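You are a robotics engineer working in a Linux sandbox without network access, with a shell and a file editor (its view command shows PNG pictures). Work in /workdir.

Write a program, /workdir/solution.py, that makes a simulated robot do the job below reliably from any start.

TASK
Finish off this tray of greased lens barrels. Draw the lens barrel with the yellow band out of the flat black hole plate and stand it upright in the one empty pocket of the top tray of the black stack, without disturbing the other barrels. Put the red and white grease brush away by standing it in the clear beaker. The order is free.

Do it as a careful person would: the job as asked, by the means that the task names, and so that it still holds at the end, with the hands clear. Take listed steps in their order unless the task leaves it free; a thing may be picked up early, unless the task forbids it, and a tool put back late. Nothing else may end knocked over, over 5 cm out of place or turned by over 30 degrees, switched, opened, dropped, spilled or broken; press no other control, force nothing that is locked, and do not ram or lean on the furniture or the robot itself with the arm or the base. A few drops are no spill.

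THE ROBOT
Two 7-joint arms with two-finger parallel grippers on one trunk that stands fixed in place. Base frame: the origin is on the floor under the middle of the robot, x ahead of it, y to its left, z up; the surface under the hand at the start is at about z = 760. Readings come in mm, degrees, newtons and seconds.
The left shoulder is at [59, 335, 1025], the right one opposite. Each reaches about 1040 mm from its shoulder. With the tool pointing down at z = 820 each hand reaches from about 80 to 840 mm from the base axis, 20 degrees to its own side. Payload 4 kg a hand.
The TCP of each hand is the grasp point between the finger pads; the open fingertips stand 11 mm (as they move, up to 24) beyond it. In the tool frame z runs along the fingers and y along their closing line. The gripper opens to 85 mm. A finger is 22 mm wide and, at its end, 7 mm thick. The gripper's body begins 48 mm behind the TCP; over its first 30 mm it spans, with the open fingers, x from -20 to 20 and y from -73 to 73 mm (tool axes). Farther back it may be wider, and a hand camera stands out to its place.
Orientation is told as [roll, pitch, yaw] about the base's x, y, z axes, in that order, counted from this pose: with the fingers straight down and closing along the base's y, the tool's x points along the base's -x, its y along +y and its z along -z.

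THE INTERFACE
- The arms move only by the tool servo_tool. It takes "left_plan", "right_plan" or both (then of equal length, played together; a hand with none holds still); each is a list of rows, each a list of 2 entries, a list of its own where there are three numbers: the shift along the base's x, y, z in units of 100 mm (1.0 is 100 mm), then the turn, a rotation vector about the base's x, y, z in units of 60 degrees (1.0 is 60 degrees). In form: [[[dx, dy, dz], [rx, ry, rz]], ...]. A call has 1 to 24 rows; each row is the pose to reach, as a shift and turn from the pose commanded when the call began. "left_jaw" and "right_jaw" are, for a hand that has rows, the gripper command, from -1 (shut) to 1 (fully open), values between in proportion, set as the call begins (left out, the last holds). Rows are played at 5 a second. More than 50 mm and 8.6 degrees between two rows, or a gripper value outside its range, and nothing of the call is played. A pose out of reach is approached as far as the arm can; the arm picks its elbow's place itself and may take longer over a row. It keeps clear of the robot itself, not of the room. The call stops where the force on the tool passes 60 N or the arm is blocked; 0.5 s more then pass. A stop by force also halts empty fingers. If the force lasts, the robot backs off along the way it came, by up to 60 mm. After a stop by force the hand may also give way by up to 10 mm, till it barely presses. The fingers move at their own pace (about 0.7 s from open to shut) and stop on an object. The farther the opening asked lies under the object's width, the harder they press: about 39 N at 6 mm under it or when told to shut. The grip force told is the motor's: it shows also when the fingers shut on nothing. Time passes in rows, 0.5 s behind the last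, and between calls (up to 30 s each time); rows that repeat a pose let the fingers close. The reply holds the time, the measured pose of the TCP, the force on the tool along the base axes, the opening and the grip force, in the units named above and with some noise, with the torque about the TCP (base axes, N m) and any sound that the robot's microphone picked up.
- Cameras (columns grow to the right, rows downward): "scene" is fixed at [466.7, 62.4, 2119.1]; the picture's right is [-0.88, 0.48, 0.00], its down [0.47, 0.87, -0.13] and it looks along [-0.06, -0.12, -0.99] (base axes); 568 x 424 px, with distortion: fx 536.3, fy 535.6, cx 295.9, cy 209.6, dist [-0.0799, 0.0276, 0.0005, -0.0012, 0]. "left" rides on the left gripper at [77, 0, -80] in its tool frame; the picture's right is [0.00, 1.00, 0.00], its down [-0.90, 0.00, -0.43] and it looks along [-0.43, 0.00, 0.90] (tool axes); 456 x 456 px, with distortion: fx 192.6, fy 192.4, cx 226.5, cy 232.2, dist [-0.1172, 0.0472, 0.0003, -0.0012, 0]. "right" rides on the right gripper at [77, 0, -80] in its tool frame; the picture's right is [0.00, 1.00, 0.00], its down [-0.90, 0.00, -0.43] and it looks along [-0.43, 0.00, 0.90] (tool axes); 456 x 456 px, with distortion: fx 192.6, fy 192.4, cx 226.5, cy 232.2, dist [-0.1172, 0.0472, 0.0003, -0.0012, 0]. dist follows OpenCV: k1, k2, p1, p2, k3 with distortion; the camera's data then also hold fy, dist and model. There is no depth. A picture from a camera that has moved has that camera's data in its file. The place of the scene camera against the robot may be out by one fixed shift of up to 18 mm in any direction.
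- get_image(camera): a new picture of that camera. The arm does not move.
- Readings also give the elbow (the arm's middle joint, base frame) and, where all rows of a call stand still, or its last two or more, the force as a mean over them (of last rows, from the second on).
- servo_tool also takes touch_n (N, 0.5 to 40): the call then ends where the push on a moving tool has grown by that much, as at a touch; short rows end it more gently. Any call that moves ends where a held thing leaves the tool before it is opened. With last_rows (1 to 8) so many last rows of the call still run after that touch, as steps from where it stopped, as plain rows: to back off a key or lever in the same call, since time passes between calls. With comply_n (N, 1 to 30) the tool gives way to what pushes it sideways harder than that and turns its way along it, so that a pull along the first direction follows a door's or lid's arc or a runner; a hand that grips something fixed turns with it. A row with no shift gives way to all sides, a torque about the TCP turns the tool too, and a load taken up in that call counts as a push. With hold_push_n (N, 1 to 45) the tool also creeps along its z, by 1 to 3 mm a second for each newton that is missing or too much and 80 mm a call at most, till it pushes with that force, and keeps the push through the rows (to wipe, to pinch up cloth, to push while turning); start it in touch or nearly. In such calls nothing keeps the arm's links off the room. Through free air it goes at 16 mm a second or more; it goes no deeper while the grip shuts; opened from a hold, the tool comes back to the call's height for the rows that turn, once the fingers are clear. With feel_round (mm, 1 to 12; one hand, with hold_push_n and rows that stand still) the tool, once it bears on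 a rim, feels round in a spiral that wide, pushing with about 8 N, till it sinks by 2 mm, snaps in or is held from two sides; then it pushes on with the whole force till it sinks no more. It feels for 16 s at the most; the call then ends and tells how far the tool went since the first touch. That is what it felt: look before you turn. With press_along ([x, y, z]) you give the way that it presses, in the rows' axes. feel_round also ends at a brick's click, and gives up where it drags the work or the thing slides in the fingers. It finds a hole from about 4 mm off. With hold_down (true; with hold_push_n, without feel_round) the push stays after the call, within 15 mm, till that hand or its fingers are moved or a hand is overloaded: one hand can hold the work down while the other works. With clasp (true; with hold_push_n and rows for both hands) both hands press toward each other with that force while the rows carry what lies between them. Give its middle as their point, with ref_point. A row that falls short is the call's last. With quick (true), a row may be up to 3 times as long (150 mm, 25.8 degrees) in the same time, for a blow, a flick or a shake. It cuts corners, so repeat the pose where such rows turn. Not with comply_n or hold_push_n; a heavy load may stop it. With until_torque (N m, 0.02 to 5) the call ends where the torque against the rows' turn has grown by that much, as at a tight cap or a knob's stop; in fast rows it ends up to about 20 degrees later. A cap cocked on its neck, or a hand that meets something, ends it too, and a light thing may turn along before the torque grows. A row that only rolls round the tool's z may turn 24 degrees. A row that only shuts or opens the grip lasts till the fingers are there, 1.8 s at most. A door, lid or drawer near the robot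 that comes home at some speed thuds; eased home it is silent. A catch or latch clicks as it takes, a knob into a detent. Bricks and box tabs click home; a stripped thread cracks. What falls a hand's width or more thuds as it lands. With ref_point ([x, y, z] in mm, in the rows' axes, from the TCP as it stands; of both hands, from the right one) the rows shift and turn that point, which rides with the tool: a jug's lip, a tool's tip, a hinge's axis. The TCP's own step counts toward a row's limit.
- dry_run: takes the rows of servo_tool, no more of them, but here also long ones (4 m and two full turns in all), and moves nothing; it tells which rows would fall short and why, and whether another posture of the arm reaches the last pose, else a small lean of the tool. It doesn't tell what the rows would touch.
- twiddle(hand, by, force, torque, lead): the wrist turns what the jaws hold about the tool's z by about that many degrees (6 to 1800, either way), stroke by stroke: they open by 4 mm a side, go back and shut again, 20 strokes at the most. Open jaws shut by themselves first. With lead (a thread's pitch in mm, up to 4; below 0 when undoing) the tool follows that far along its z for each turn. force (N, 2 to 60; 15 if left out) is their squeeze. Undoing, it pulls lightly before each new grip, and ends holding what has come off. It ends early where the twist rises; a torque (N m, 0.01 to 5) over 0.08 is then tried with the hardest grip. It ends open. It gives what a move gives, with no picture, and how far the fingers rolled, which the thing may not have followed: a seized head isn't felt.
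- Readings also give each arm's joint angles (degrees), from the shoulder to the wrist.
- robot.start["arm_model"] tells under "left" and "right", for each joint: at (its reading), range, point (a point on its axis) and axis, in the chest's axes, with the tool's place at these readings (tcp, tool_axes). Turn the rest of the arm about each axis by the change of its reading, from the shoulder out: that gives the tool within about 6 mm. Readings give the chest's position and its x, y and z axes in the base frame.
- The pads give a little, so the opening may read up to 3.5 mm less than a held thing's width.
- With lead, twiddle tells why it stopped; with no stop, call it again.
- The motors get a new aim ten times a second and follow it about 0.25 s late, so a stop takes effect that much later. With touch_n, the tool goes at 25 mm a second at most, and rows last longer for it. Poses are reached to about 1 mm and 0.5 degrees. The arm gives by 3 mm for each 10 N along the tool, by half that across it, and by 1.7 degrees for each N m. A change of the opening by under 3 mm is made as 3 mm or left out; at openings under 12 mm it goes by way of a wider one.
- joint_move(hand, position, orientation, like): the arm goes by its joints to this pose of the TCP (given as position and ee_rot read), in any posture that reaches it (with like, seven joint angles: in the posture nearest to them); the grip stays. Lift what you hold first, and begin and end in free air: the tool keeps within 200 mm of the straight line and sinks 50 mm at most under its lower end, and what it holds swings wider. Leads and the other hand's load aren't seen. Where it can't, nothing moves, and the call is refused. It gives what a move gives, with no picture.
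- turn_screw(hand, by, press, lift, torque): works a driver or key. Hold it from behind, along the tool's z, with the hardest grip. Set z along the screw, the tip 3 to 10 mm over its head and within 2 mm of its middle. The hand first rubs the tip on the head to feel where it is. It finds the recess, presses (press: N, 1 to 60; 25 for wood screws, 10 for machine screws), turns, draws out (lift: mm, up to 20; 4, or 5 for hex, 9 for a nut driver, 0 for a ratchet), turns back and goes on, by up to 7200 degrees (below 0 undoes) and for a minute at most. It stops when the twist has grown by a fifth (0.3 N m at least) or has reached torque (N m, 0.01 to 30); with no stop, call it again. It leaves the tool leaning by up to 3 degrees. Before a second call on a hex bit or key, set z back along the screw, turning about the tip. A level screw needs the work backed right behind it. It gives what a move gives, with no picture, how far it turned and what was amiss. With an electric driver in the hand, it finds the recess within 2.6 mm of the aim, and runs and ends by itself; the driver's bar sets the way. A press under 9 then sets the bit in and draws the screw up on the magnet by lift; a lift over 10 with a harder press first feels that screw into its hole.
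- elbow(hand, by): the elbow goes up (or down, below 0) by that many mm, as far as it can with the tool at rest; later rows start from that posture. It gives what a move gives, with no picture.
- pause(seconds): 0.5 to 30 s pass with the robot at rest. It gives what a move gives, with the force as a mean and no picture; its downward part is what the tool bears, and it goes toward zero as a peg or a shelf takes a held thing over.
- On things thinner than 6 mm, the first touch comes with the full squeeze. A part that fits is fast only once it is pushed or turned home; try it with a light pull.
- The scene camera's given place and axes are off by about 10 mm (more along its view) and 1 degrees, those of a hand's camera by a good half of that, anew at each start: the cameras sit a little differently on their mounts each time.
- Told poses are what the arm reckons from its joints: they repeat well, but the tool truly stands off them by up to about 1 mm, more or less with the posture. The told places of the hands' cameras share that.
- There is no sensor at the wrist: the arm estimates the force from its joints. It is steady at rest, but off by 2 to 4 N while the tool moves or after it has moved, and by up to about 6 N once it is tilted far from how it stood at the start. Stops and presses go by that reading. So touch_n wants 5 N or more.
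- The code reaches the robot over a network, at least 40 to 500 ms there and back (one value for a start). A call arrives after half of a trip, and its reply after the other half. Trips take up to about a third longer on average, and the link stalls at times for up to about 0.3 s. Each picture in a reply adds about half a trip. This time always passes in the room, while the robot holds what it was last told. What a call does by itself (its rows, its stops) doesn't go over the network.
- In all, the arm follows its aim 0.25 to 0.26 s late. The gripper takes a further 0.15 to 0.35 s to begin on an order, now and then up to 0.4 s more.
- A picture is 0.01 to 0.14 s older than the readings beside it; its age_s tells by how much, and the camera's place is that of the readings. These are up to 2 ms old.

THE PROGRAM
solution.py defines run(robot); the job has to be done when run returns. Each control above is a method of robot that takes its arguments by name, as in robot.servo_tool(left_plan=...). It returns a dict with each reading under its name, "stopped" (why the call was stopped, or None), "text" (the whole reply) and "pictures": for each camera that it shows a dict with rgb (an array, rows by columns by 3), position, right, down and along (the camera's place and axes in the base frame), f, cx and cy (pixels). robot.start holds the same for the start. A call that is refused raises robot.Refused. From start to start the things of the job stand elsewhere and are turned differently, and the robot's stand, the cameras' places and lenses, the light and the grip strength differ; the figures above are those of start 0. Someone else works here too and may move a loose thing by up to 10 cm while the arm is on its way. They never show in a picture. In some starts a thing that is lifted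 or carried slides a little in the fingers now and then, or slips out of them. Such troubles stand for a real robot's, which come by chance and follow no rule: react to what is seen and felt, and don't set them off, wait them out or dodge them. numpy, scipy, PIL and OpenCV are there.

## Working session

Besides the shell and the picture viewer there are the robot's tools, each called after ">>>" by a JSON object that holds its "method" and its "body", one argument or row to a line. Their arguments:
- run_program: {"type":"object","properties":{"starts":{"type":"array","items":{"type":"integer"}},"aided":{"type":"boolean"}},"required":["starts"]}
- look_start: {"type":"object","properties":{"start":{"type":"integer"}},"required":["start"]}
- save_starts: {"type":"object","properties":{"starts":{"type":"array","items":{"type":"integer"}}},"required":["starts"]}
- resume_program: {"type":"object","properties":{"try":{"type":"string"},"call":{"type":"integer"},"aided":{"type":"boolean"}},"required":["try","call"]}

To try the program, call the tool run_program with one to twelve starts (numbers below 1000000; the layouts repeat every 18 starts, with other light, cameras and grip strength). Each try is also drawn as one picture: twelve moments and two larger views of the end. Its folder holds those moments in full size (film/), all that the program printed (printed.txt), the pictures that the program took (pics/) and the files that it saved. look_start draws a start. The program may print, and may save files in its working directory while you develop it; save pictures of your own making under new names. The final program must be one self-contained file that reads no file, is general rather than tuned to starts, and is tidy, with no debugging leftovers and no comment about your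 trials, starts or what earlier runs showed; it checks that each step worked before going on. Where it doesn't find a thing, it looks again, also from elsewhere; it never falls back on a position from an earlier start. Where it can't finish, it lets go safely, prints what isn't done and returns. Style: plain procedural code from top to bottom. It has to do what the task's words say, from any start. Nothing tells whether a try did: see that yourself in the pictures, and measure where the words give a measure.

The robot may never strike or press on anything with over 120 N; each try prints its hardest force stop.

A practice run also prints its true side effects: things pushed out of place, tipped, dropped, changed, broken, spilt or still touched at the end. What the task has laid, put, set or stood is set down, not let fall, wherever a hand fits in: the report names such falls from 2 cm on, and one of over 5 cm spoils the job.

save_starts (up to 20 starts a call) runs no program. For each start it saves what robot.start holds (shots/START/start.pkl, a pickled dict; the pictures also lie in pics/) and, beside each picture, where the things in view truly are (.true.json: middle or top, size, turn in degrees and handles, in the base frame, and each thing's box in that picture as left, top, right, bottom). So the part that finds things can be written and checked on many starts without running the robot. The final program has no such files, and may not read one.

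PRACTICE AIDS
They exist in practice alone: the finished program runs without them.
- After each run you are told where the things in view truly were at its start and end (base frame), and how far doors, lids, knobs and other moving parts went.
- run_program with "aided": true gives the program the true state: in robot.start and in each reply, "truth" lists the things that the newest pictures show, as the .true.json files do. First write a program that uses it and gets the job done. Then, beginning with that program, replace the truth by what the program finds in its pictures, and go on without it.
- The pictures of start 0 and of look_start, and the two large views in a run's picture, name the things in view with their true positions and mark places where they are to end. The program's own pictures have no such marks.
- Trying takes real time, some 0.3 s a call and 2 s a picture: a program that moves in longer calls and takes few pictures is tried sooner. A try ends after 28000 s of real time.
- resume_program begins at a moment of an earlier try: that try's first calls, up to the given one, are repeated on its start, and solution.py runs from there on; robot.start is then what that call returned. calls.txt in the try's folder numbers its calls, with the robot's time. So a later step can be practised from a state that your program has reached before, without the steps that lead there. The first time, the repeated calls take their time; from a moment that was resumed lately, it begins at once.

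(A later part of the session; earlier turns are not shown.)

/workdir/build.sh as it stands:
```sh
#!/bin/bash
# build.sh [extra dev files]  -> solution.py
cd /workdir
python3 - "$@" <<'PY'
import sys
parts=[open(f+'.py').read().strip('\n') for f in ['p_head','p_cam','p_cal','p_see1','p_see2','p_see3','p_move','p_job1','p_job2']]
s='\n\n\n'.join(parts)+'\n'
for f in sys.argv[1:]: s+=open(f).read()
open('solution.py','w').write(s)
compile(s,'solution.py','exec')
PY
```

```bash
cd /workdir && cat p_job1.py p_job2.py
```

```text
# ---------------------------------------------------------------- Room for the hand

MAP_CELLS, MAP_CELL = 1200, 2.0
OPENING = 40.0

# The hand at that opening as boxes in the tool frame: x from, x to, half width, z from, z to.
HAND_BOXES = [(-11, 11, 29, -14, 24), (-20, 20, 45, -28, -14), (-20, 20, 58, -42, -28), (-20, 20, 70, -100, -42),
              (-42, 42, 42, -240, -100), (-58, -30, 25, -125, -85), (20, 98, 16, -120, -80)]
HAND_POINTS = np.array([point for x0, x1, half, z0, z1 in HAND_BOXES for point in product(
    *[np.linspace(a, b, int((b - a) / 12) + 2) for a, b in [(x0, x1), (-half, half), (z0, z1)]])])


def map_cells(points):
    return np.clip(np.round(points[..., :2] / MAP_CELL) + MAP_CELLS // 2, 0, MAP_CELLS - 1).astype(np.int32)


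def height_map(tops, radius, tray=None):
    """How high things stand, seen from above and with a margin: round ones with these tops, and the stack."""
    heights = np.zeros((MAP_CELLS, MAP_CELLS), np.float32)
    if tray:
        middle, size, angle = cv2.minAreaRect(map_cells(np.vstack([tray["tops"], tray["pocket"]])))
        corners = cv2.boxPoints((middle, np.add(size, 2 * STACK_BORDER / MAP_CELL), angle))
        cv2.fillConvexPoly(heights, corners.round().astype(np.int32), TRAY_TOP - 3)
        tops = np.vstack([tops, tray["tops"]])
    for top in sorted(tops, key=lambda top: top[2]):
        cv2.circle(heights, map_cells(top).tolist(), int((radius + 4) / MAP_CELL), top[2] + 4, -1)
    return heights.T


def is_clear(heights, hand, opening=OPENING):
    wider = np.sign(HAND_POINTS) * [0, (opening - OPENING) / 2, 0]
    points = hand[:3] + (HAND_POINTS + wider) @ attitude(*hand[3:]).T
    return (points[:, 2] > heights[tuple(map_cells(points).T)]).all()


# ---------------------------------------------------------------- The barrel

BARREL_LIFT = 42.0
POCKET_SHIFTS = np.vstack([np.zeros(3), 2.2 * heading([45, 225, 135, 315]), 3.6 * heading([0, 180, 90, 270])])


def barrel_axis(upright):
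    """The held barrel's axis in the tool frame, given the pitch at which it would stand upright."""
    return np.stack([np.sin(np.radians(upright)), 0 * upright, -np.cos(np.radians(upright))], -1)


def barrel_in_fingers(upright, past):
    """Where the barrel's middle belongs in the tool frame: 20 mm of its far end free, the pads this far past its axis."""
    sin, cos = np.sin(np.radians(upright)), np.cos(np.radians(upright))
    way, sin, cos = -np.sign(sin * cos), abs(sin), abs(cos)
    return (np.array([way * sin, 0, cos]) * (11 * sin + 24 * cos + 2)
            + np.array([-way * cos, 0, sin]) * (11 * cos + 24 * sin - past))


def side_grips(centre, seen_axis):
    """Grips across the barrel, each with where it can bring it and a cost that is low for the most useful.

    A barrel that has fallen over is turned upright in steps by way of the mat. Lean is how it is set down there
    (0 upright, 90 lying, 180 on its lens); None stands for the pocket. The fingers close along a standing
    barrel's tilt, which squares it.
    """
    standing = is_standing(seen_axis)
    axis = UP * np.sign(seen_axis[2]) if standing else seen_axis
    yaws = np.arange(15, 300, 15) if standing else (bearing(axis) + np.array([30, 210])) % 360 - 30
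    for yaw, pitch, past in product(yaws, [0, *range(-45, 66, 10)], (10.5, 5.0)):
        x, _, z = axis @ attitude(yaw, pitch)
        upright = np.degrees(np.arctan2(x, -z))
        held = barrel_in_fingers(upright, past)
        tilt_left = max(abs(seen_axis @ heading(yaw)) - 0.25, 0) * standing
        for rank, lean in [(0, None), (1, 0), (2, 90), (2, -90), (3, 180)]:
            last = (upright - (lean or 0) + 180) % 360 - 180
            if abs(last) < 36 or (lean is not None and -46 < last < 66):
                effort = abs(yaw - 45) / 10 + ((pitch - 10 * (rank > 0)) ** 2 + (last - 10 * (rank > 0)) ** 2) / 40
                yield {"cost": 1000 * rank + 400 * tilt_left - 6 * past + effort, "take": hand_for(centre, held, yaw, pitch),
                       "axis": axis, "held": held, "opening": OPENING, "upright": upright, "lean": lean, "pitch": last}


def clearing_grips(centre, seen_axis):
    """Wide grips that take a barrel however it lies against a wall, good only for setting it down in the open."""
    depth, lean = (25, 0) if is_standing(seen_axis) else (19, 90)
    for yaw, pitch, aside in product(np.arange(-15, 300, 7.5), (-5, -15, -25), (0, 3.5, 6.5, 9.5)):
        held, askew = np.array([-aside, 0, depth]), abs(seen_axis @ heading(yaw + 90))
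        yield {"cost": 4000 + 6 * aside - pitch + 60 * askew, "take": hand_for(centre, held, yaw, pitch),
               "axis": seen_axis, "held": held, "opening": OPENING + min(30 * askew, 16), "lean": lean, "pitch": pitch}


def way_across(start, goal, height):
    """The way to carry the barrel: back along the fingers, across at this height and down to just over the goal."""
    back = backed(start, BARREL_LIFT - 4)
    return [back, *over_the_top(back, raised(goal, BARREL_LIFT), height)]


def setting_pose(grip):
    return hand_for(grip["place"], grip["held"], grip["yaw"], grip["pitch"])


def plan_setting(arm, grip, places, heights, way_in):
    """The grip with the first place and yaw that give room and reach, and a height to carry at; None if there is none."""
    start = way_in[-1]
    yaws = sorted(range(30, 151, 15), key=lambda yaw: abs(yaw - (start[3] if grip["lean"] is None else 90)))
    pitches = [grip["pitch"]] + {None: [], 0: [0]}.get(grip["lean"], [-35, 55])
    free = (dict(grip, place=place, yaw=yaw) for place, yaw in product(places, yaws)
            if all(is_clear(heights, hand_for(place, grip["held"], yaw, pitch)) for pitch in pitches))
    for setting in islice(free, 8):
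        goal = setting_pose(setting)
        height = min(max(start[2], goal[2]) + BARREL_LIFT, CARRY_HEIGHT)
        if not all(is_clear(heights, hand) for hand in route(start, way_across(start, goal, height), 15, 8)):
            height = CARRY_HEIGHT
        if can_reach(arm, *way_in, *way_across(start, goal, height), goal, raised_to(backed(goal, BARREL_LIFT), SAFE_HEIGHT)):
            return dict(setting, height=height)
    return None


def plan_barrel(arm, centre, axis, pocket, spots, heights):
    """The best grip for which both the taking and the setting down work out; None if there is none."""
    grips = sorted([*side_grips(centre, axis), *clearing_grips(centre, axis)], key=lambda grip: grip["cost"])
    free = (grip for grip in grips if all(is_clear(heights, backed(grip["take"], by), grip["opening"]) for by in (0, BARREL_LIFT)))
    for grip in islice(free, 120):
        way_in = [*over_the_top(arm["pose"], backed(grip["take"], BARREL_LIFT)), grip["take"]]
        if can_reach(arm, *way_in):
            places = [pocket] if grip["lean"] is None else spots + UP * (BARREL_HALF if grip["lean"] in (0, 180) else BARREL_RADIUS)
            setting = plan_setting(arm, grip, places, heights, way_in)
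            if setting:
                return setting
    return None


def take_barrel(arm, centre, grip):
    """Look at the barrel from close by and close the fingers on it; whether it is held."""
    if not travel(arm, backed(grip["take"], BARREL_LIFT), gap=grip["opening"]):
        return False
    cam = look(arm)
    seen = fit_barrel([cam], centre, grip["axis"], np.array([2, 2, 0]), 0)[0]
    if not shows_barrel([cam], seen, grip["axis"]) or np.linalg.norm(seen - centre) > 6:
        return False
    take = hand_for(seen, grip["held"], *grip["take"][3:5])
    move(arm, backed(take, 30), take, step=4, touch_n=8)
    if np.abs(arm["pose"] - take).max() > 5:
        return False
    set_gap(arm, 0)
    return arm["holds"] and 18 < arm["gap"] < grip["opening"] - 11


def see_held_barrel(arm, cam, grip):
    """The middle of the barrel's collar in the tool frame and its upright pitch, as four numbers."""
    tcp, axes = arm["pose"][:3], attitude(*arm["pose"][3:])

    def score(tries):
        ways = barrel_axis(tries[:, 3]) @ axes.T
        return barrel_score([cam], tcp + tries[:, :3] @ axes.T - 12 * ways, ways)

    return best_fit(score, np.r_[grip["held"] + 12 * barrel_axis(grip["upright"]), grip["upright"]], [2, 1, 2, 5], 12)[0]


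def after_slide(grip, slid):
    """The grip once the barrel has slid in the fingers by this much; changes within the noise don't count."""
    slid = slid * (np.abs(slid) > [2, np.inf, 2, 6])
    upright = grip["upright"] + slid[3]
    held = grip["held"] + slid[:3] + 12 * (barrel_axis(grip["upright"]) - barrel_axis(upright))
    return dict(grip, held=held, upright=upright, pitch=min(grip["pitch"] + slid[3], 66))


def bring_barrel(arm, grip):
    """Carry the barrel to just over its place; whether it is there and still held."""
    return move(arm, *way_across(arm["pose"], setting_pose(grip), grip["height"])) and arm["holds"]


def lower_barrel(arm, grip):
    """Set the barrel down by touch; if it lands on the pocket's rim, lift it and try beside that. Whether it is down."""
    for shift in POCKET_SHIFTS[:None if grip["lean"] is None else 1]:
        goal = setting_pose(dict(grip, place=grip["place"] + shift))
        move(arm, raised_to(arm["pose"], goal[2] + 21), raised(goal, 21), raised(goal, -2.5), step=4, touch_n=6)
        if not arm["holds"]:
            return False
        if arm["pose"][2] - goal[2] < 6:
            set_gap(arm, arm["gap"] + 10)
            move(arm, backed(arm["pose"], BARREL_LIFT))
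            return True
    return False


def carry_barrel(arm, grip, spots, heights):
    """Take the held barrel to its place, or if it won't go into the pocket, to the mat; whether it got to its place."""
    if grip["lean"] is not None:
        return bring_barrel(arm, grip) and lower_barrel(arm, grip)
    before = see_held_barrel(arm, look(arm), grip)
    if bring_barrel(arm, grip):
        cam = look(arm)
        grip = after_slide(grip, see_held_barrel(arm, cam, grip) - before)
        if measure_ring([cam], POCKET, grip["place"])[1] > 0.4 and lower_barrel(arm, grip):
            return True
    aside = arm["holds"] and plan_setting(arm, dict(grip, lean=0), spots + UP * BARREL_HALF, heights, [arm["pose"]])
    if aside and bring_barrel(arm, aside):
        lower_barrel(arm, aside)
    return False


def seat_barrel(arm):
    """Get the banded barrel into the empty pocket; gives what went wrong, or None."""
    near, tray = WORK_SPOTS["left"], None
    cams = calibrate(arm, near)
    others, mat = find_rings(cams, MAT_LENS, 0.55), bare_mat(cams, near)[0]
    tray_spot = at_height(np.percentile(mat, [2, 98], axis=0).mean(0) if len(mat) else near, TRAY_TOP)
    for attempts_left in range(ATTEMPTS, -1, -1):
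        barrel, cams = search(arm, find_barrel, near, cams)
        if barrel is None:
            return "it was not found"
        centre, axis = barrel
        from_pocket = np.linalg.norm((centre - tray["pocket"])[:2]) if tray else np.inf
        if from_pocket < 20 and axis[2] > 0.85 and centre[2] < TRAY_TOP + 4:
            return None
        if not attempts_left:
            return "every attempt failed"
        if from_pocket > 40:
            tray = search(arm, find_tray, tray_spot)[0]
        if tray is None:
            return "the empty pocket was not found"
        tray_spot = tray["tops"].mean(0)
        others = np.vstack([others, find_rings(cams, MAT_LENS, 0.55)])
        others = others[np.linalg.norm((others - centre)[:, :2], axis=1) > 18]
        spots, heights = bare_spots(cams, centre, arm["shoulder"]), height_map(others, BARREL_RADIUS, tray)
        grip = plan_barrel(arm, centre, axis, tray["pocket"], spots, heights)
        if grip is None:
            return "the hand has no room to take it"
        near, cams = centre, None
        if take_barrel(arm, centre, grip):
            near = grip["place"] if carry_barrel(arm, grip, spots, heights) else at_height(arm["pose"], MAT)
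        let_go(arm)
# ---------------------------------------------------------------- The brush

BRUSH_OPEN, BRUSH_FREE, BRUSH_SLOPE = 20.0, 40.0, 64.0
WATCH_VIEW = (155, 50, 330, 0)

# Ways to hold the brush, the plainest first. End: the tip that it will stand on (1 the handle's, -1 the bristles').
# Along: how far from that tip it is held. Facing: the camera is toward its other end (1) or toward that tip (-1).
# Tilt: how far the fingers point to the camera's side, which gives more reach.
BRUSH_STYLES = [{"end": end, "along": along, "facing": facing, "tilt": tilt}
                for along, facing, tilt in [(122, 1, 0), (145, 1, 0), (122, 1, 15), (175, 1, 0), (175, -1, 22), (175, -1, 40)]
                for end in (1, -1)]
BRUSH_STYLES.sort(key=lambda style: (style["facing"] < 0, style["end"] < 0))


def brush_foot(brush, end):
    """That tip of the brush, and the way from it to the other one."""
    middle, axis = brush
    return middle + axis * (BRUSH_LENGTH * (end < 0) - RED_MIDDLE), axis * end


def stands_in(beaker, brush):
    foot, way = brush_foot(brush, 1 if brush[1][2] > 0 else -1)
    return way[2] > 0.7 and foot[2] < BEAKER_FLOOR + 15 and np.linalg.norm((foot - beaker)[:2]) < BEAKER_RADIUS + 3


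def in_tool_frame(arm, brush):
    axes = attitude(*arm["pose"][3:])
    return (brush[0] - arm["pose"][:3]) @ axes, brush[1] @ axes


def brush_hand(brush, style, depth):
    """The hand's pose across the brush, with the brush this far ahead of the grasp point."""
    foot, way = brush_foot(brush, style["end"])
    ahead = style["facing"] * way
    yaw, pitch = (bearing(ahead) + 140) % 360 - 320, np.degrees(np.arcsin(ahead[2])) + style["tilt"]
    return hand_for(foot + style["along"] * way, np.array([0, 0, depth]), yaw, pitch)


def free_styles(arm, brush, beaker):
    """The ways to hold the brush that are in reach and keep the hand clear of the beaker."""
    heights = height_map([beaker], BEAKER_RADIUS + 2)
    for style in BRUSH_STYLES:
        way_in = [brush_hand(brush, style, depth) for depth in (150, 105, 60, 18)]
        if all(is_clear(heights, hand) for hand in way_in) and can_reach(arm, *over_the_top(arm["pose"], way_in[0]), way_in[-1]):
            yield style


def take_brush(arm, brush, style):
    """Look at the brush from close by and close the fingers on it; where it is in the tool frame, or None."""
    for depth in (150, 60):
        hand = brush_hand(brush, style, depth)
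        if not (travel(arm, hand, gap=BRUSH_OPEN) if depth > 100 else move(arm, hand)):
            return None
        cam = look(arm)
        if in_sight(cam, project(cam, brush[0])):
            seen = fit_brush([cam], *brush, np.array([2, 2, 0]), np.array([0.02, 0.02, 0]))[:2]
            if not shows_brush(cam, *seen) or np.linalg.norm(seen[0] - brush[0]) > 8:
                return None
            brush = seen
    deepest = brush_hand(brush, style, 14)
    move(arm, brush_hand(brush, style, 52), deepest, step=3, touch_n=6)
    if np.linalg.norm((arm["pose"] - deepest)[:3]) > 12 + style["tilt"] / 6:
        return None
    move(arm, raised(arm["pose"], 0.6))
    set_gap(arm, 0)
    return in_tool_frame(arm, brush) if arm["holds"] and arm["gap"] < 13 else None


def brush_on_foot(arm, place, held, style):
    """The hand's pose that has the brush's foot at this place and its other end leaning away from the arm."""
    foot, way = brush_foot(held, style["end"])
    facing = style["facing"]
    rise = np.degrees(np.arctan2(-way[2], facing * way[0]))
    pitch = np.clip(facing * (BRUSH_SLOPE - rise), -50, 80)
    return hand_for(place, foot, bearing(place - arm["shoulder"]) - 90 - 80 * facing, pitch)


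def lower_brush(arm, held, style, beaker):
    """Set the brush's foot on the near side of the beaker's floor by touch, and let go; whether that worked."""
    seat = brush_on_foot(arm, at_height(beaker, BEAKER_FLOOR) - 20 * heading(bearing(beaker - arm["shoulder"])), held, style)
    if move(arm, brush_on_foot(arm, beaker + 10 * UP, held, style), raised(seat, 12), step=25):
        move(arm, raised(seat, -6), step=3, touch_n=5)
    if not arm["holds"] or arm["pose"][2] > seat[2] + 10:
        return False
    set_gap(arm, BRUSH_FREE)
    move(arm, backed(arm["pose"], 80))
    return True


def carry_brush(arm, held, style, beaker, watcher, watch):
    """Stand the held brush in the beaker while the other hand's camera watches, or else take it back to where it lay.

    Gives the place to look for it next.
    """
    start = arm["pose"]
    hover = brush_on_foot(arm, beaker + 22 * UP, held, style)
    if move(arm, *over_the_top(start, hover, hover[2])) and arm["holds"]:
        if not is_at(watcher, watch["pose"]):
            travel(watcher, watch["pose"])
        cams = [look(watcher), look(arm)]
        tcp, axes = arm["pose"][:3], attitude(*arm["pose"][3:])
        seen = fit_brush(cams, tcp + axes @ held[0], axes @ held[1], 2, 0.05)[:2]
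        if shows_brush(cams[0], *seen):
            held = in_tool_frame(arm, seen)
        beaker, clearness = measure_ring(cams[:1], RIM, beaker)
        if clearness > 0.6 * watch["clearness"] and lower_brush(arm, held, style, beaker):
            return beaker + 30 * UP
    if arm["holds"]:
        park(watcher)
        move(arm, *over_the_top(arm["pose"], raised(start, 15), hover[2]))
    return at_height(arm["pose"], TABLE)


def stand_brush(arm, watcher):
    """Get the brush into the beaker; gives what went wrong, or None."""
    near, misses = WORK_SPOTS["right"], 0
    rims = find_rings([camera(arm["robot"].get_image(camera="scene")["pictures"]["scene"])], RIM, 0.4, 700)
    beaker = rims[0] if len(rims) else near
    cams = calibrate(arm, near)
    for attempts_left in range(ATTEMPTS, -1, -1):
        brush, cams = search(arm, find_brush, near, cams)
        if brush is None:
            return "it was not found"
        beaker = search(arm, find_beaker, beaker, cams if abs(brush[1][2]) > 0.7 else None)[0]
        if beaker is None:
            return "the beaker was not found"
        if stands_in(beaker, brush):
            return None
        if not attempts_left:
            return "every attempt failed"
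        park(arm)
        styles = list(islice(free_styles(arm, brush, beaker), misses // 2 + 1))
        if not styles:
            return "it lies where the hand can't take it"
        watch = {"pose": view_pose(watcher, beaker, *WATCH_VIEW)}
        travel(watcher, watch["pose"])
        beaker, watch["clearness"] = measure_ring([look(watcher)], RIM, beaker)
        if np.linalg.norm((brush[0] - watch["pose"][:3])[:2]) < 230:
            park(watcher)
        held = take_brush(arm, brush, styles[-1])
        if held is None:
            near, misses = brush[0], misses + 1
        else:
            near = carry_brush(arm, held, styles[-1], beaker, watcher, watch)
        let_go(arm)
        park(watcher)
        park(arm)
        cams = None


# ---------------------------------------------------------------- The job

def run(robot):
    left, right = new_arm(robot, "left"), new_arm(robot, "right")
    park(right)
    park(left)
    for task, arms, undone in [(seat_barrel, [left], "the barrel with the yellow band is not in the tray"),
                               (stand_brush, [right, left], "the brush is not in the beaker")]:
        try:
            trouble = task(*arms)
        except robot.Refused as refusal:
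            trouble = f"the robot refused a call ({refusal})"
            let_go(arms[0])
        if trouble:
            print(f"Not done: {undone}; {trouble}.")
        for arm in arms:
            park(arm)
```

```bash
cd /workdir && cat p_see1.py p_see2.py p_see3.py
```

```text
def barrel_surface():
    """Even samples of a barrel about its middle, axis z: colour, level, weight, points, normals, area."""
    parts = []
    for colour, level, weight, low, high, radius, count in [
            ("yellow", 0.5, 2.0, 2.0, 12.0, 12.6, 170),
            ("dark", 0.53, 0.8, 12.5, 17.5, 10.7, 60),
            ("dark", 0.43, 1.0, -16.0, 1.0, 10.0, 90),
            ("glass", 0.31, 1.4, 16.3, 16.3, 10.3, 110),
            ("glass", 0.22, 1.4, -18.0, -18.0, 8.0, 60)]:
        share = (np.arange(count) + 0.5) / count
        out = heading(137.508 * np.arange(count))
        if high > low:
            points, normals, area = radius * out + np.outer(low + share * (high - low), UP), out, 2 * radius * (high - low)
        else:
            points, normals, area = radius * np.sqrt(share)[:, None] * out + high * UP, np.tile(np.sign(high) * UP, (count, 1)), radius ** 2
        parts.append((colour, level, weight, points, normals, area / count / 100))
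    return parts


BARREL_SURFACE = barrel_surface()


def barrel_match(cams, centres, axes):
    """For each pose: how well the barrel's parts show their colours, and how much of each is seen."""
    axes = unit(axes)
    side = unit(np.cross(axes, [0.58, 0.57, -0.58]))
    frames = np.stack([side, np.cross(axes, side), axes], 1)
    shown = np.zeros((len(centres), len(BARREL_SURFACE)))
    area = shown + 1e-9
    for cam in cams:
        sight = np.einsum("nab,nb->na", frames, unit(cam["place"] - centres))
        for i, (colour, _, _, points, normals, patch) in enumerate(BARREL_SURFACE):
            facing = np.maximum(sight @ normals.T, 0) * patch
            shown[:, i] += (facing * sample(cam, colour, centres[:, None] + points @ frames)).sum(1)
            area[:, i] += facing.sum(1)
    return shown / area, area / len(cams)


def barrel_score(cams, centres, axes):
    shown, area = barrel_match(cams, centres, axes)
    level, weight = np.array([part[1:3] for part in BARREL_SURFACE]).T
    return ((shown - level) * weight * area).sum(1)


def blobs(mask):
    """The pixels of each patch of a mask, above the fingers."""
    count, labels = cv2.connectedComponents(mask[:FINGER_ROW + 10].astype(np.uint8))
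    found = [np.argwhere(labels == i)[:, ::-1].astype(float) for i in range(1, count)]
    return [pixels for pixels in found if len(pixels) >= 6]


def meet(cam_a, rays_a, cam_b, rays_b):
    """Where pairs of rays come nearest to each other, and by how much they miss."""
    gap, cos = cam_b["place"] - cam_a["place"], (rays_a * rays_b).sum(-1)
    on_a, on_b = rays_a @ gap, rays_b @ gap
    sin2 = np.maximum(1 - cos ** 2, 1e-4)
    a = cam_a["place"] + rays_a * ((on_a - cos * on_b) / sin2)[..., None]
    b = cam_b["place"] + rays_b * ((cos * on_a - on_b) / sin2)[..., None]
    return (a + b) / 2, np.linalg.norm(a - b, axis=-1)


def band_sights(cams):
    """Sets of pictures that agree on a small yellow patch beside something dark, each with its ray to the patch."""
    sights = []
    for cam in cams:
        beside_dark = cv2.dilate(cam["dark"], np.ones((7, 7))) > 0.15
        for pixels in blobs(cv2.blur(cam["yellow"], (2, 2)) > 0.5):
            if np.ptp(pixels, axis=0).max() < 48 and beside_dark[tuple(pixels.T[::-1].astype(int))].mean() > 0.4:
                sights.append((cam, rays(cam, pixels.mean(0))[0]))
    groups = set()
    for one, other in combinations(sights, 2):
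        spot, miss = meet(*one, *other)
        if miss < 14 and one[1] @ other[1] < 0.98 and TABLE - 30 < spot[2] < TRAY_TOP + 55:
            groups.add(tuple(i for i, (cam, ray) in enumerate(sights) if np.linalg.norm(np.cross(spot - cam["place"], ray)) < 18))
    return [zip(*[sights[i] for i in group]) for group in sorted(groups)]


def barrel_middles(cams, band_rays, axes):
    """For each axis, where the barrel is if the rays hit the near side of its band."""
    across = [np.eye(3) - np.outer(ray, ray) for ray in band_rays]
    aims = [(cam["place"] + 10 * unit(ray - (axes @ ray)[:, None] * axes)) @ plane for cam, ray, plane in zip(cams, band_rays, across)]
    return sum(aims) @ np.linalg.pinv(sum(across)) - BAND_MIDDLE * axes


def shows_barrel(cams, centre, axis):
    band, collar, body, _, _ = barrel_match(cams, centre[None], axis[None])[0][0]
    lowest = centre[2] - BARREL_HALF * abs(axis[2]) - BARREL_RADIUS * np.hypot(*axis[:2])
    return band > 0.3 and collar + body > 0.2 and lowest > TABLE - 8


def fit_barrel(cams, centre, axis, shift, turn):
    """The pose near the given one that suits the pictures best: middle, axis, score."""
    best, score = best_fit(lambda q: barrel_score(cams, q[:, :3] - BAND_MIDDLE * unit(q[:, 3:]), q[:, 3:]),
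                           np.r_[centre + BAND_MIDDLE * axis, axis], np.r_[np.ones(3) * shift, np.ones(3) * turn], 12)
    return best[:3] - BAND_MIDDLE * unit(best[3:]), unit(best[3:]), score


def is_standing(axis):
    return abs(axis[2]) > 0.82


def find_barrel(cams):
    """The banded barrel's middle and its axis toward the lens, however it stands or lies; None if not seen."""
    axes = np.vstack([UP, -UP, heading(np.arange(0, 360, 30))])
    found = []
    for seeing, band_rays in band_sights(cams):
        centres = barrel_middles(seeing, band_rays, axes)
        for k in {0, 1, *np.argsort(-barrel_score(seeing, centres, axes))[:3]}:
            centre, axis, score = fit_barrel(seeing, centres[k], axes[k], 3.5, 0.2)
            if score > 0.35 and shows_barrel(seeing, centre, axis):
                found.append((score * len(seeing), centre, axis, seeing))
    if not found:
        return None
    _, centre, axis, seeing = max(found, key=lambda f: f[0])
    centre, axis, _ = fit_barrel(seeing, centre, axis, 2.5, 0.1)
    if is_standing(axis):
        return fit_barrel(seeing, centre, UP * np.sign(axis[2]), 1.5, 0)[0], axis
    if abs(axis[2]) < 0.2:
        return fit_barrel(seeing, centre, unit(axis * [1, 1, 0]), 1.5, np.array([0.08, 0.08, 0]))[:2]
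    return centre, axis
# Level rings to look for: height, colour map, radius, kind and the contrast that counts as faint.
MAT_LENS = (MAT + 35, "glass", 11.4, "light disc", 0.015)
TRAY_LENS = (TRAY_TOP + 17, "light", 11.3, "light disc", 0.03)
POCKET = (TRAY_TOP, "light", 13.7, "dark disc", 0.015)
RIM = (BEAKER_RIM, "light", BEAKER_RADIUS, "dark line", 0.004)


def ring_votes(cams, ring, centre, half, step):
    """How well the pictures show a level ring about each point of a square, and those points."""
    level, colour, radius, kind, faint = ring
    edge = int(radius / step) + 3
    x, y = np.mgrid[-edge:edge + 1, -edge:edge + 1] * step
    line = np.maximum(1 - np.abs(np.hypot(x, y) - radius) / step, 0)
    line /= line.sum()
    angle = np.arctan2(y, x) * (2 if kind == "dark line" else 1)
    votes = count = 0
    for cam in cams:
        flat, seen, points = plan_view(cam, colour, at_height(centre, level), (int(half / step) + edge) * step, step)
        a, b = np.gradient(cv2.GaussianBlur(flat, (0, 0), 1.2 / step), step)
        if kind == "dark line":
            (xx, xy), yy = np.gradient(a, step), np.gradient(b, step, axis=1)
            a, b = (xx - yy) * (xx + yy > 0), 2 * xy * (xx + yy > 0)
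        weight = seen * (-1 if kind == "light disc" else 1) / (np.hypot(a, b) + faint)
        votes = votes + cv2.filter2D(a * weight, -1, line * np.cos(angle)) + cv2.filter2D(b * weight, -1, line * np.sin(angle))
        count = count + cv2.filter2D(seen * 1.0, -1, line)
    inner = np.s_[edge:-edge, edge:-edge]
    return votes[inner] / np.maximum(count[inner], 0.85 * min(len(cams), 2)), points[inner]


def find_rings(cams, ring, least, half=360):
    """The middles of all such rings below the cameras, the clearest first."""
    votes, points = ring_votes(cams, ring, np.mean([cam["place"] for cam in cams], 0), half, 1.25)
    peaks = (votes >= cv2.dilate(votes, np.ones((19, 19)))) & (votes > least)
    return points[peaks][np.argsort(-votes[peaks])]


def measure_ring(cams, ring, near):
    """The exact middle of the ring near a point, and how clear it is."""
    votes, points = ring_votes(cams, ring, near, 6.0, 0.4)
    weight = np.maximum(votes - votes.max() + 0.08, 0)
    return (points * weight[..., None]).sum((0, 1)) / weight.sum(), votes.max()


def find_tray(cams):
    """The empty pocket and the lens tops of the barrels round it; None if not seen."""
    tops = find_rings(cams, TRAY_LENS, 0.5)
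    for pocket in find_rings(cams, POCKET, 0.68):
        apart = np.linalg.norm((tops - pocket)[:, :2], axis=1)
        if (apart < 100).sum() >= 4 and apart.min() > 35:
            return {"pocket": measure_ring(cams, POCKET, pocket)[0], "tops": tops[apart < 280]}
    return None


def find_beaker(cams):
    """The middle of the beaker's rim; None if not seen."""
    rims = find_rings(cams, RIM, 0.4)
    return measure_ring(cams, RIM, rims[0])[0] if len(rims) else None


def bare_mat(cams, near):
    """Points of the mat where nothing stands, and how much room there is round each."""
    plans = [plan_view(cam, "red", at_height(near, MAT), 560, 4.0) for cam in cams]
    bare = np.any([(flat > 0.2) & seen for flat, seen, _ in plans], 0)
    room = 4.0 * cv2.distanceTransform(np.pad(bare, 1).astype(np.uint8), cv2.DIST_L2, 5)[1:-1:4, 1:-1:4]
    return plans[0][2][::4, ::4][room > 14], room[room > 14]


def bare_spots(cams, near, shoulder):
    """Places within easy reach to set a barrel down on the mat; roomy and near ones first."""
    spots, room = bare_mat(cams, near)
    order = np.argsort(np.linalg.norm(spots - near, axis=1) - 8 * np.minimum(room, 56))
    good = (room > 32) & (np.linalg.norm((spots - shoulder)[:, :2], axis=1) < 620)
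    return spots[order[good[order]]]
# Stretches of the brush from its handle's tip: colour map, from, to, weight on the brush, weight beside it.
BRUSH_STRIPES = [("red", 2, 8, 1.0, -1.0), ("red", 11, 91, -0.3, 0.0), ("white", 11, 91, 0.3, -0.3),
                 ("red", 94, 148, 1.0, -1.0), ("red", 86, 92, -1.0, 0.0), ("red", 150, 158, -1.0, 0.0),
                 ("yellow", 193, 209, 0.6, -0.6), ("yellow", 184, 191, -0.6, 0.0)]
BRUSH_LENGTH, RED_MIDDLE = 210.0, 122.0


def brush_match(cams, middles, axes):
    """For each pose: the colour of each stretch on the brush and beside it."""
    axes = unit(axes)
    shown = np.zeros((2, len(middles), len(BRUSH_STRIPES)))
    for cam in cams:
        side = unit(np.cross(axes, cam["place"] - middles))
        for i, (colour, first, last, _, _) in enumerate(BRUSH_STRIPES):
            line = middles[:, None] + np.linspace(first, last, 12)[:, None] * axes[:, None] - RED_MIDDLE * axes[:, None]
            across = [sample(cam, colour, line + off * side[:, None]).mean(1) for off in (-2, 0, 2, -7, 7)]
            shown[:, :, i] += np.mean(across[:3], 0), np.mean(across[3:], 0)
    return shown / len(cams)


def brush_score(cams, middles, axes):
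    first, last, on, beside = np.array([stripe[1:] for stripe in BRUSH_STRIPES]).T
    shown = brush_match(cams, middles, axes)
    return (shown[0] * on + shown[1] * beside) @ (last - first + 8) / 100


def shows_brush(cam, middle, axis):
    on, beside = brush_match([cam], middle[None], axis[None])[:, 0]
    return on[3] > 0.25 and on[3] - beside[3] > 0.06 and on[1] < 0.6 * on[3] and (on[2] > 0.4 or on[6] > 0.4)


def fit_brush(cams, middle, axis, shift, turn):
    """The pose near the given one that suits the pictures best: middle of the red part, axis, score."""
    best, score = best_fit(lambda q: brush_score(cams, q[:, :3], q[:, 3:]),
                           np.r_[middle, axis], np.r_[np.ones(3) * shift, np.ones(3) * turn], 12)
    return best[:3], unit(best[3:]), score


def find_brush(cams):
    """The middle of the brush's red part and its axis toward the bristles, however it lies or leans; None if not seen."""
    sights = []
    for cam in cams:
        ridge = cv2.morphologyEx(cv2.GaussianBlur(cam["red"], (0, 0), 0.7), cv2.MORPH_TOPHAT, np.ones((13, 13)))
        sights.append([])
        for pixels in blobs((ridge > 0.07) & (ridge > 0.45 * cv2.dilate(ridge, np.ones((7, 7)))) & (cam["red"] > 0.25)):
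            mean = pixels.mean(0)
            _, spread, ways = np.linalg.svd(pixels - mean, full_matrices=False)
            reach = (pixels - mean) @ ways[0]
            if spread[0] > 2.5 * spread[1] and np.ptp(reach) > 10:
                sights[-1].append(rays(cam, mean + np.outer([reach.min(), reach.max()], ways[0])))
    guesses = []
    for i, j in combinations(range(len(cams)), 2):
        for rays_a, rays_b, order in product(sights[i], sights[j], (1, -1)):
            ends, miss = meet(cams[i], rays_a, cams[j], rays_b[::order])
            if miss.max() < 7 and 40 < np.linalg.norm(ends[1] - ends[0]) < 72 and TABLE - 15 < ends[:, 2].mean() < 950:
                guesses += [np.r_[ends.mean(0), way * unit(ends[1] - ends[0])] for way in (1, -1)]
    if not guesses:
        return None
    guesses = np.array(guesses)
    found = []
    for guess in guesses[np.argsort(-brush_score(cams, guesses[:, :3], guesses[:, 3:]))[:6]]:
        middle, axis, score = fit_brush(cams, guess[:3], guess[3:], 2.5, 0.06)
        if sum(shows_brush(cam, middle, axis) for cam in cams) >= 2:
            found.append((score, middle, axis))
    return max(found, key=lambda f: f[0])[1:] if found else None
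```

```bash
cd /workdir && cat devwrap.py inj.py dev.py; ls runs | tail -30; ls runs/020_start14 runs/016_start* | head -40
```

```text
# ================= dev only =================
import pickle as _pk, time as _time, traceback as _tb, json as _json
np.set_printoptions(precision=1, suppress=True, linewidth=220)
_L, _T, _ST, _TXT = [], {}, {}, []
_MAIN = ['sample lens barrel', 'front right pocket', 'grease brush', 'beaker']
_CTX = []
def _log(*a): _TXT.append('%6.1f ' % _ST.get('time_s', 0) + ' '.join(str(x) for x in a))
def _at(n):
    t = _T.get(n); return np.full(3, np.nan) if t is None else np.array(t.get('centre', t.get('top')), float)
def _take(r):
    for x in r.get('truth') or []:
        old = _T.get(x['name']); c = x.get('centre', x.get('top'))
        if x['name'] in _MAIN and (not old or np.linalg.norm(np.subtract(c, old.get('centre', old.get('top')))) > 1.5 or old.get('tilt') != x.get('tilt')):
            _log('      T', x['name'], c, x.get('yaw'), x.get('tilt'))
        _T[x['name']] = x
class _Proxy:
    def __init__(s, robot):
        s.r, s.start, s.Refused = robot, robot.start, robot.Refused
        _ST.update({k: v for k, v in robot.start.items() if k not in ('pictures', 'truth', 'arm_model')}); _take(robot.start)
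    def servo_tool(s, **k):
        h = 'left' if 'left_plan' in k else 'right'
        r = _inject(s, h, k) or s.r.servo_tool(**k)
        _ST.update({a: v for a, v in r.items() if a not in ('pictures', 'truth', 'arm_model')})
        ex = [l[:110] for l in r['text'].split('\n') if 'reach' in l or 'heard' in l or 'short' in l]
        _log('  ', h[0], len(k[h + '_plan']), np.array(r[h + '_position']), np.array(r[h + '_ee_rot']), 'gap', r[h + '_finger_gap'], r[h + '_grasp_force'], 'F', np.array(r[h + '_wrist_force']), np.array(r[h + '_joint angles']).round().astype(int), (r['stopped'] or '')[:90], ex or '')
        if r['stopped'] and 'as much as was asked' not in r['stopped']: print('%.0f' % r['time_s'], _CTX[-1:], r['stopped'][:80])
        if 'out of reach' in r['text'] and _CTX[-1:] != ['seat_barrel']: print('%.0f' % r['time_s'], _CTX[-1:], h, 'short')
        if 'feel_round' in k: _log('   FEEL', [l for l in r['text'].split('\n') if 'felt' in l or 'touch' in l or 'sank' in l]); print('%.0f feel' % r['time_s'], r[h + '_position'])
        if _CTX[-1:] == ['lower_barrel'] and 'touch_n' in k: _ST['pokes'] = _ST.get('pokes', 0) + 1
        _take(r); return r
    def get_image(s, camera):
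        r = s.r.get_image(camera=camera); _take(r)
        tag = _CTX[-1] if _CTX else ''
        _L.append(dict(tag=tag, cam=camera, pic=r['pictures'][camera], truth=r.get('truth'), state=dict(_ST)))
        _log('   pic', len(_L) - 1, camera, tag); return r
    def joint_move(s, **k):
        h = k['hand']
        try: r = s.r.joint_move(**k)
        except s.Refused as e: print('joint_move refused', str(e)[:150]); raise
        _ST.update({a: v for a, v in r.items() if a not in ('pictures', 'truth', 'arm_model')})
        _log('  J', h[0], np.array(r[h + '_position']), np.array(r[h + '_ee_rot']), np.array(r[h + '_joint angles']).round().astype(int), r['stopped'] or '')
        _take(r); return r
    def dry_run(s, **k):
        r = s.r.dry_run(**k)
        if 'every row' not in r['text']: _log('   dry', r['text'][:160].replace('\n', ' '))
        return r
def _short(v):
    if isinstance(v, dict): return {k: _short(x) for k, x in v.items() if k != 'robot'} if 'pic' not in v else 'cam'
    if isinstance(v, (list, tuple)): return [_short(x) for x in v][:8]
    if isinstance(v, np.ndarray): return v.round(2).tolist() if v.size < 8 else 'array%s' % (v.shape,)
    return round(float(v), 2) if isinstance(v, (float, np.floating)) else v
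def _trace(name, ctx):
    f = globals()[name]
    def g(*a, **k):
        if ctx: _CTX.append(name); _log('>', name)
        t = _time.process_time()
        try: v = f(*a, **k)
        finally:
            if ctx: _CTX.pop()
        if name == 'calibrate': _log('  mount', a[0]['mount'].round(2).tolist()); _ST['mount_' + a[0]['hand']] = a[0]['mount']
        else: _log(' =', name, a[1][:2] if name in ('measure_ring', 'find_rings') else '', _short(v), 'cpu %.2f' % (_time.process_time() - t))
        return v
    globals()[name] = g
for _n in ['calibrate', 'take_barrel', 'carry_barrel', 'lower_barrel', 'take_brush', 'carry_brush', 'lower_brush', 'let_go', 'seat_barrel', 'stand_brush']: _trace(_n, True)
for _n in ['find_barrel', 'find_brush', 'find_tray', 'find_beaker', 'plan_barrel', 'measure_ring', 'find_rings', 'see_held_barrel']: _trace(_n, False)
def _trace_in(name):
    f = globals()[name]
    def g(*a, **k):
        import sys
        v = f(*a, **k)
        if sys._getframe(1).f_code.co_name.startswith(('take_', 'carry_')): _log(' =', name, _short(v))
        return v
    globals()[name] = g
for _n in ['fit_barrel', 'fit_brush', 'shows_barrel', 'shows_brush']: _trace_in(_n)
def _inject(s, h, k): return None
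_run = run
def run(robot):
    try: _run(_Proxy(robot))
    except Exception: print(_tb.format_exc()[-900:])
    open('log.txt', 'w').write('\n'.join(_TXT) + '\n'); _pk.dump(_L, open('log.pkl', 'wb'))
    n = lambda s: sum(('> ' + s) in l for l in _TXT)
    print('t %.0f pics %d takes %d/%d pokes %d' % (_ST['time_s'], len(_L), n('take_barrel'), n('take_brush'), _ST.get('pokes', 0)))

# ---- dev: emulated mishaps
import os as _os
_RNG = np.random.default_rng(int.from_bytes(_os.urandom(4), 'little'))
_N = {'b': 0, 'r': 0}
if ONLY == 'barrel': stand_brush = lambda *a: None
if ONLY == 'brush': seat_barrel = lambda *a: None
if OFFSET:
    _ft = find_tray
    def find_tray(cams):
        t = _ft(cams)
        if t and not _N.get('off'):
            off = _RNG.uniform(*OFFSET) * heading(_RNG.uniform(0, 360)); t['pocket'] = t['pocket'] + off; print('offset', off[:2]); _N['off'] = 1
        return t
def _inject(s, h, k):
    ctx = _CTX[-1] if _CTX else ''
    key = 'b' if h == 'left' else 'r'
    if ctx not in {'b': ['carry_barrel'] + ['lower_barrel'] * AGAIN, 'r': ['carry_brush'] + ['lower_brush'] * AGAIN}[key] or _ST[h + '_grasp_force'] < 5 or _ST[h + '_finger_gap'] < 4: return None
    rows = k[h + '_plan']
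    if _N[key] >= DROPS[key] or len(rows) < 4 or _RNG.random() > DROP_P: return None
    _N[key] += 1
    n = len(rows) - 1
    i = int(np.clip(_RNG.uniform(*DROP_AT) * n, 1, n - 1))
    A = np.array(rows)
    s.r.servo_tool(**{h + '_plan': A[:i].tolist()})
    R0 = Rotation.from_rotvec(A[i - 1, 1] * 60, degrees=True)
    rest = [[(r[0] - A[i - 1, 0]).tolist(), ((Rotation.from_rotvec(r[1] * 60, degrees=True) * R0.inv()).as_rotvec(degrees=True) / 60).tolist()] for r in A[i:i + 3]]
    if key == 'b' and DROP_TILT:
        t = _RNG.uniform(0.6, 1) * DROP_TILT * heading(_RNG.uniform(0, 360)); m = int(np.linalg.norm(t) / 8) + 1
        s.r.servo_tool(**{h + '_plan': [[[0, 0, 0], (t * (j + 1) / m / 60).tolist()] for j in range(m)]})
        rest = [[r[0], [0, 0, 0]] for r in rest]
    r = s.r.servo_tool(**{h + '_plan': rest, h + '_jaw': (_ST[h + '_finger_gap'] + 10) / 42.5 - 1})
    r = s.r.servo_tool(**{h + '_plan': [[[0, 0, 0], [0, 0, 0]]], h + '_jaw': -1}); _take(r)
    name = 'sample lens barrel' if key == 'b' else 'grease brush'
    _log('   DROP', i, n)
    print('%.0f drop at' % r['time_s'], np.array(r[h + '_position']).round(), '->', _at(name), _T[name].get('yaw'), _T[name].get('tilt'))
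    r['stopped'] = 'emulated: the held thing left the tool'
    return r
_pb = plan_barrel
def plan_barrel(arm, centre, axis, *a):
    g = _pb(arm, centre, axis, *a); n = 'sample lens barrel'
    print('%.0f' % _ST['time_s'], 'true', _at(n), _T[n].get('tilt'), 'err', (centre - _at(n)).round(), 'tilt %.0f' % np.degrees(np.arccos(axis[2])), g and (g['take'][3:5].round().tolist(), g['lean'], round(g['pitch']), g['place'].round().tolist(), g['yaw'], g['opening'], round(g['height'])))
    return g
_tkb = take_brush
def take_brush(arm, brush, style):
    n = 'grease brush'; v = _tkb(arm, brush, style)
    print('%.0f' % _ST['time_s'], 'brush', brush[0].round(), '%.0f %.0f' % (bearing(brush[1]), np.degrees(np.arcsin(brush[1][2]))), list(style.values()), v and v[0].round())
    return v
import pickle,glob,sys,time
for f in ['p_head','p_cam','p_cal','p_see1','p_see2','p_see3','p_move','p_job1','p_job2']: exec(open(f+'.py').read())
np.set_printoptions(precision=1,suppress=True,linewidth=200)
DOWN=np.diag([-1.,1,-1])
def load(d): return pickle.load(open(d+'/log.pkl','rb'))
def tru(e,n):
    t=[t for t in e['truth'] or [] if t['name']==n]
    return t[0] if t else None
def tat(e,n):
    t=tru(e,n); return None if t is None else np.array(t.get('centre',t.get('top')),float)
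def mk(e,mount=None): return camera(e['pic'],np.zeros(6) if mount is None else mount)
def tool(e):
    st=e['state'];h=e['cam'];return np.array(st[h+'_position']),Rotation.from_euler('xyz',st[h+'_ee_rot'],degrees=True).as_matrix()@DOWN
def pick(L,cam,*tags): return [e for e in L if e['cam']==cam and e['tag'] in tags]
RUNS=sorted(glob.glob('runs/00[67]_*'))
try: M=pickle.load(open('mounts.pkl','rb'))
except Exception: M={}
def mo(L,h): return [e['state']['mount_'+h] for e in L if 'mount_'+h in e['state']][0]
def cm(L,*idx): return [mk(L[i],mo(L,L[i]['cam'])) for i in idx]
def crop(cam,p,half=30,sc=5):
    u,v=project(cam,np.array(p,float)); M_=np.array([[sc,0,sc*(half-u)],[0,sc,sc*(half-v)]],float)
    im=cv2.warpAffine(cam['pic']['rgb'][:,:,::-1].copy(),M_,(2*half*sc,2*half*sc),flags=cv2.INTER_CUBIC)
    return (255*(im/255.)**0.7).astype(np.uint8)
def grid(ims,cols,out='v/a.png'):
    ims=list(ims)
    while len(ims)%cols: ims.append(np.zeros_like(ims[0]))
    cv2.imwrite(out,np.vstack([np.hstack(ims[i:i+cols]) for i in range(0,len(ims),cols)]))
014_start14
014_start15
014_start16
015_start1
015_start10
015_start12
015_start17
015_start2
015_start4
016_start0
016_start1
016_start12
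016_start5
017_start10
017_start12
017_start17
017_start3
017_start4
017_start9
018_start17
019_start11
019_start6
019_start7
019_start8
020_start13
020_start14
020_start15
020_start16
020_start2
020_start7
runs/016_start0:
calls.txt
film.png
log.pkl
log.txt
printed.txt
solution.py

runs/016_start1:
calls.txt
film.png
log.pkl
log.txt
printed.txt
solution.py

runs/016_start12:
calls.txt
film.png
log.pkl
log.txt
printed.txt
solution.py

runs/016_start5:
calls.txt
film.png
log.pkl
log.txt
printed.txt
solution.py

runs/020_start14:
calls.txt
film.png
log.txt
printed.txt
solution.py
```

```bash
cd /workdir && ./build.sh && wc -l solution.py
```

```text
1037 solution.py
```

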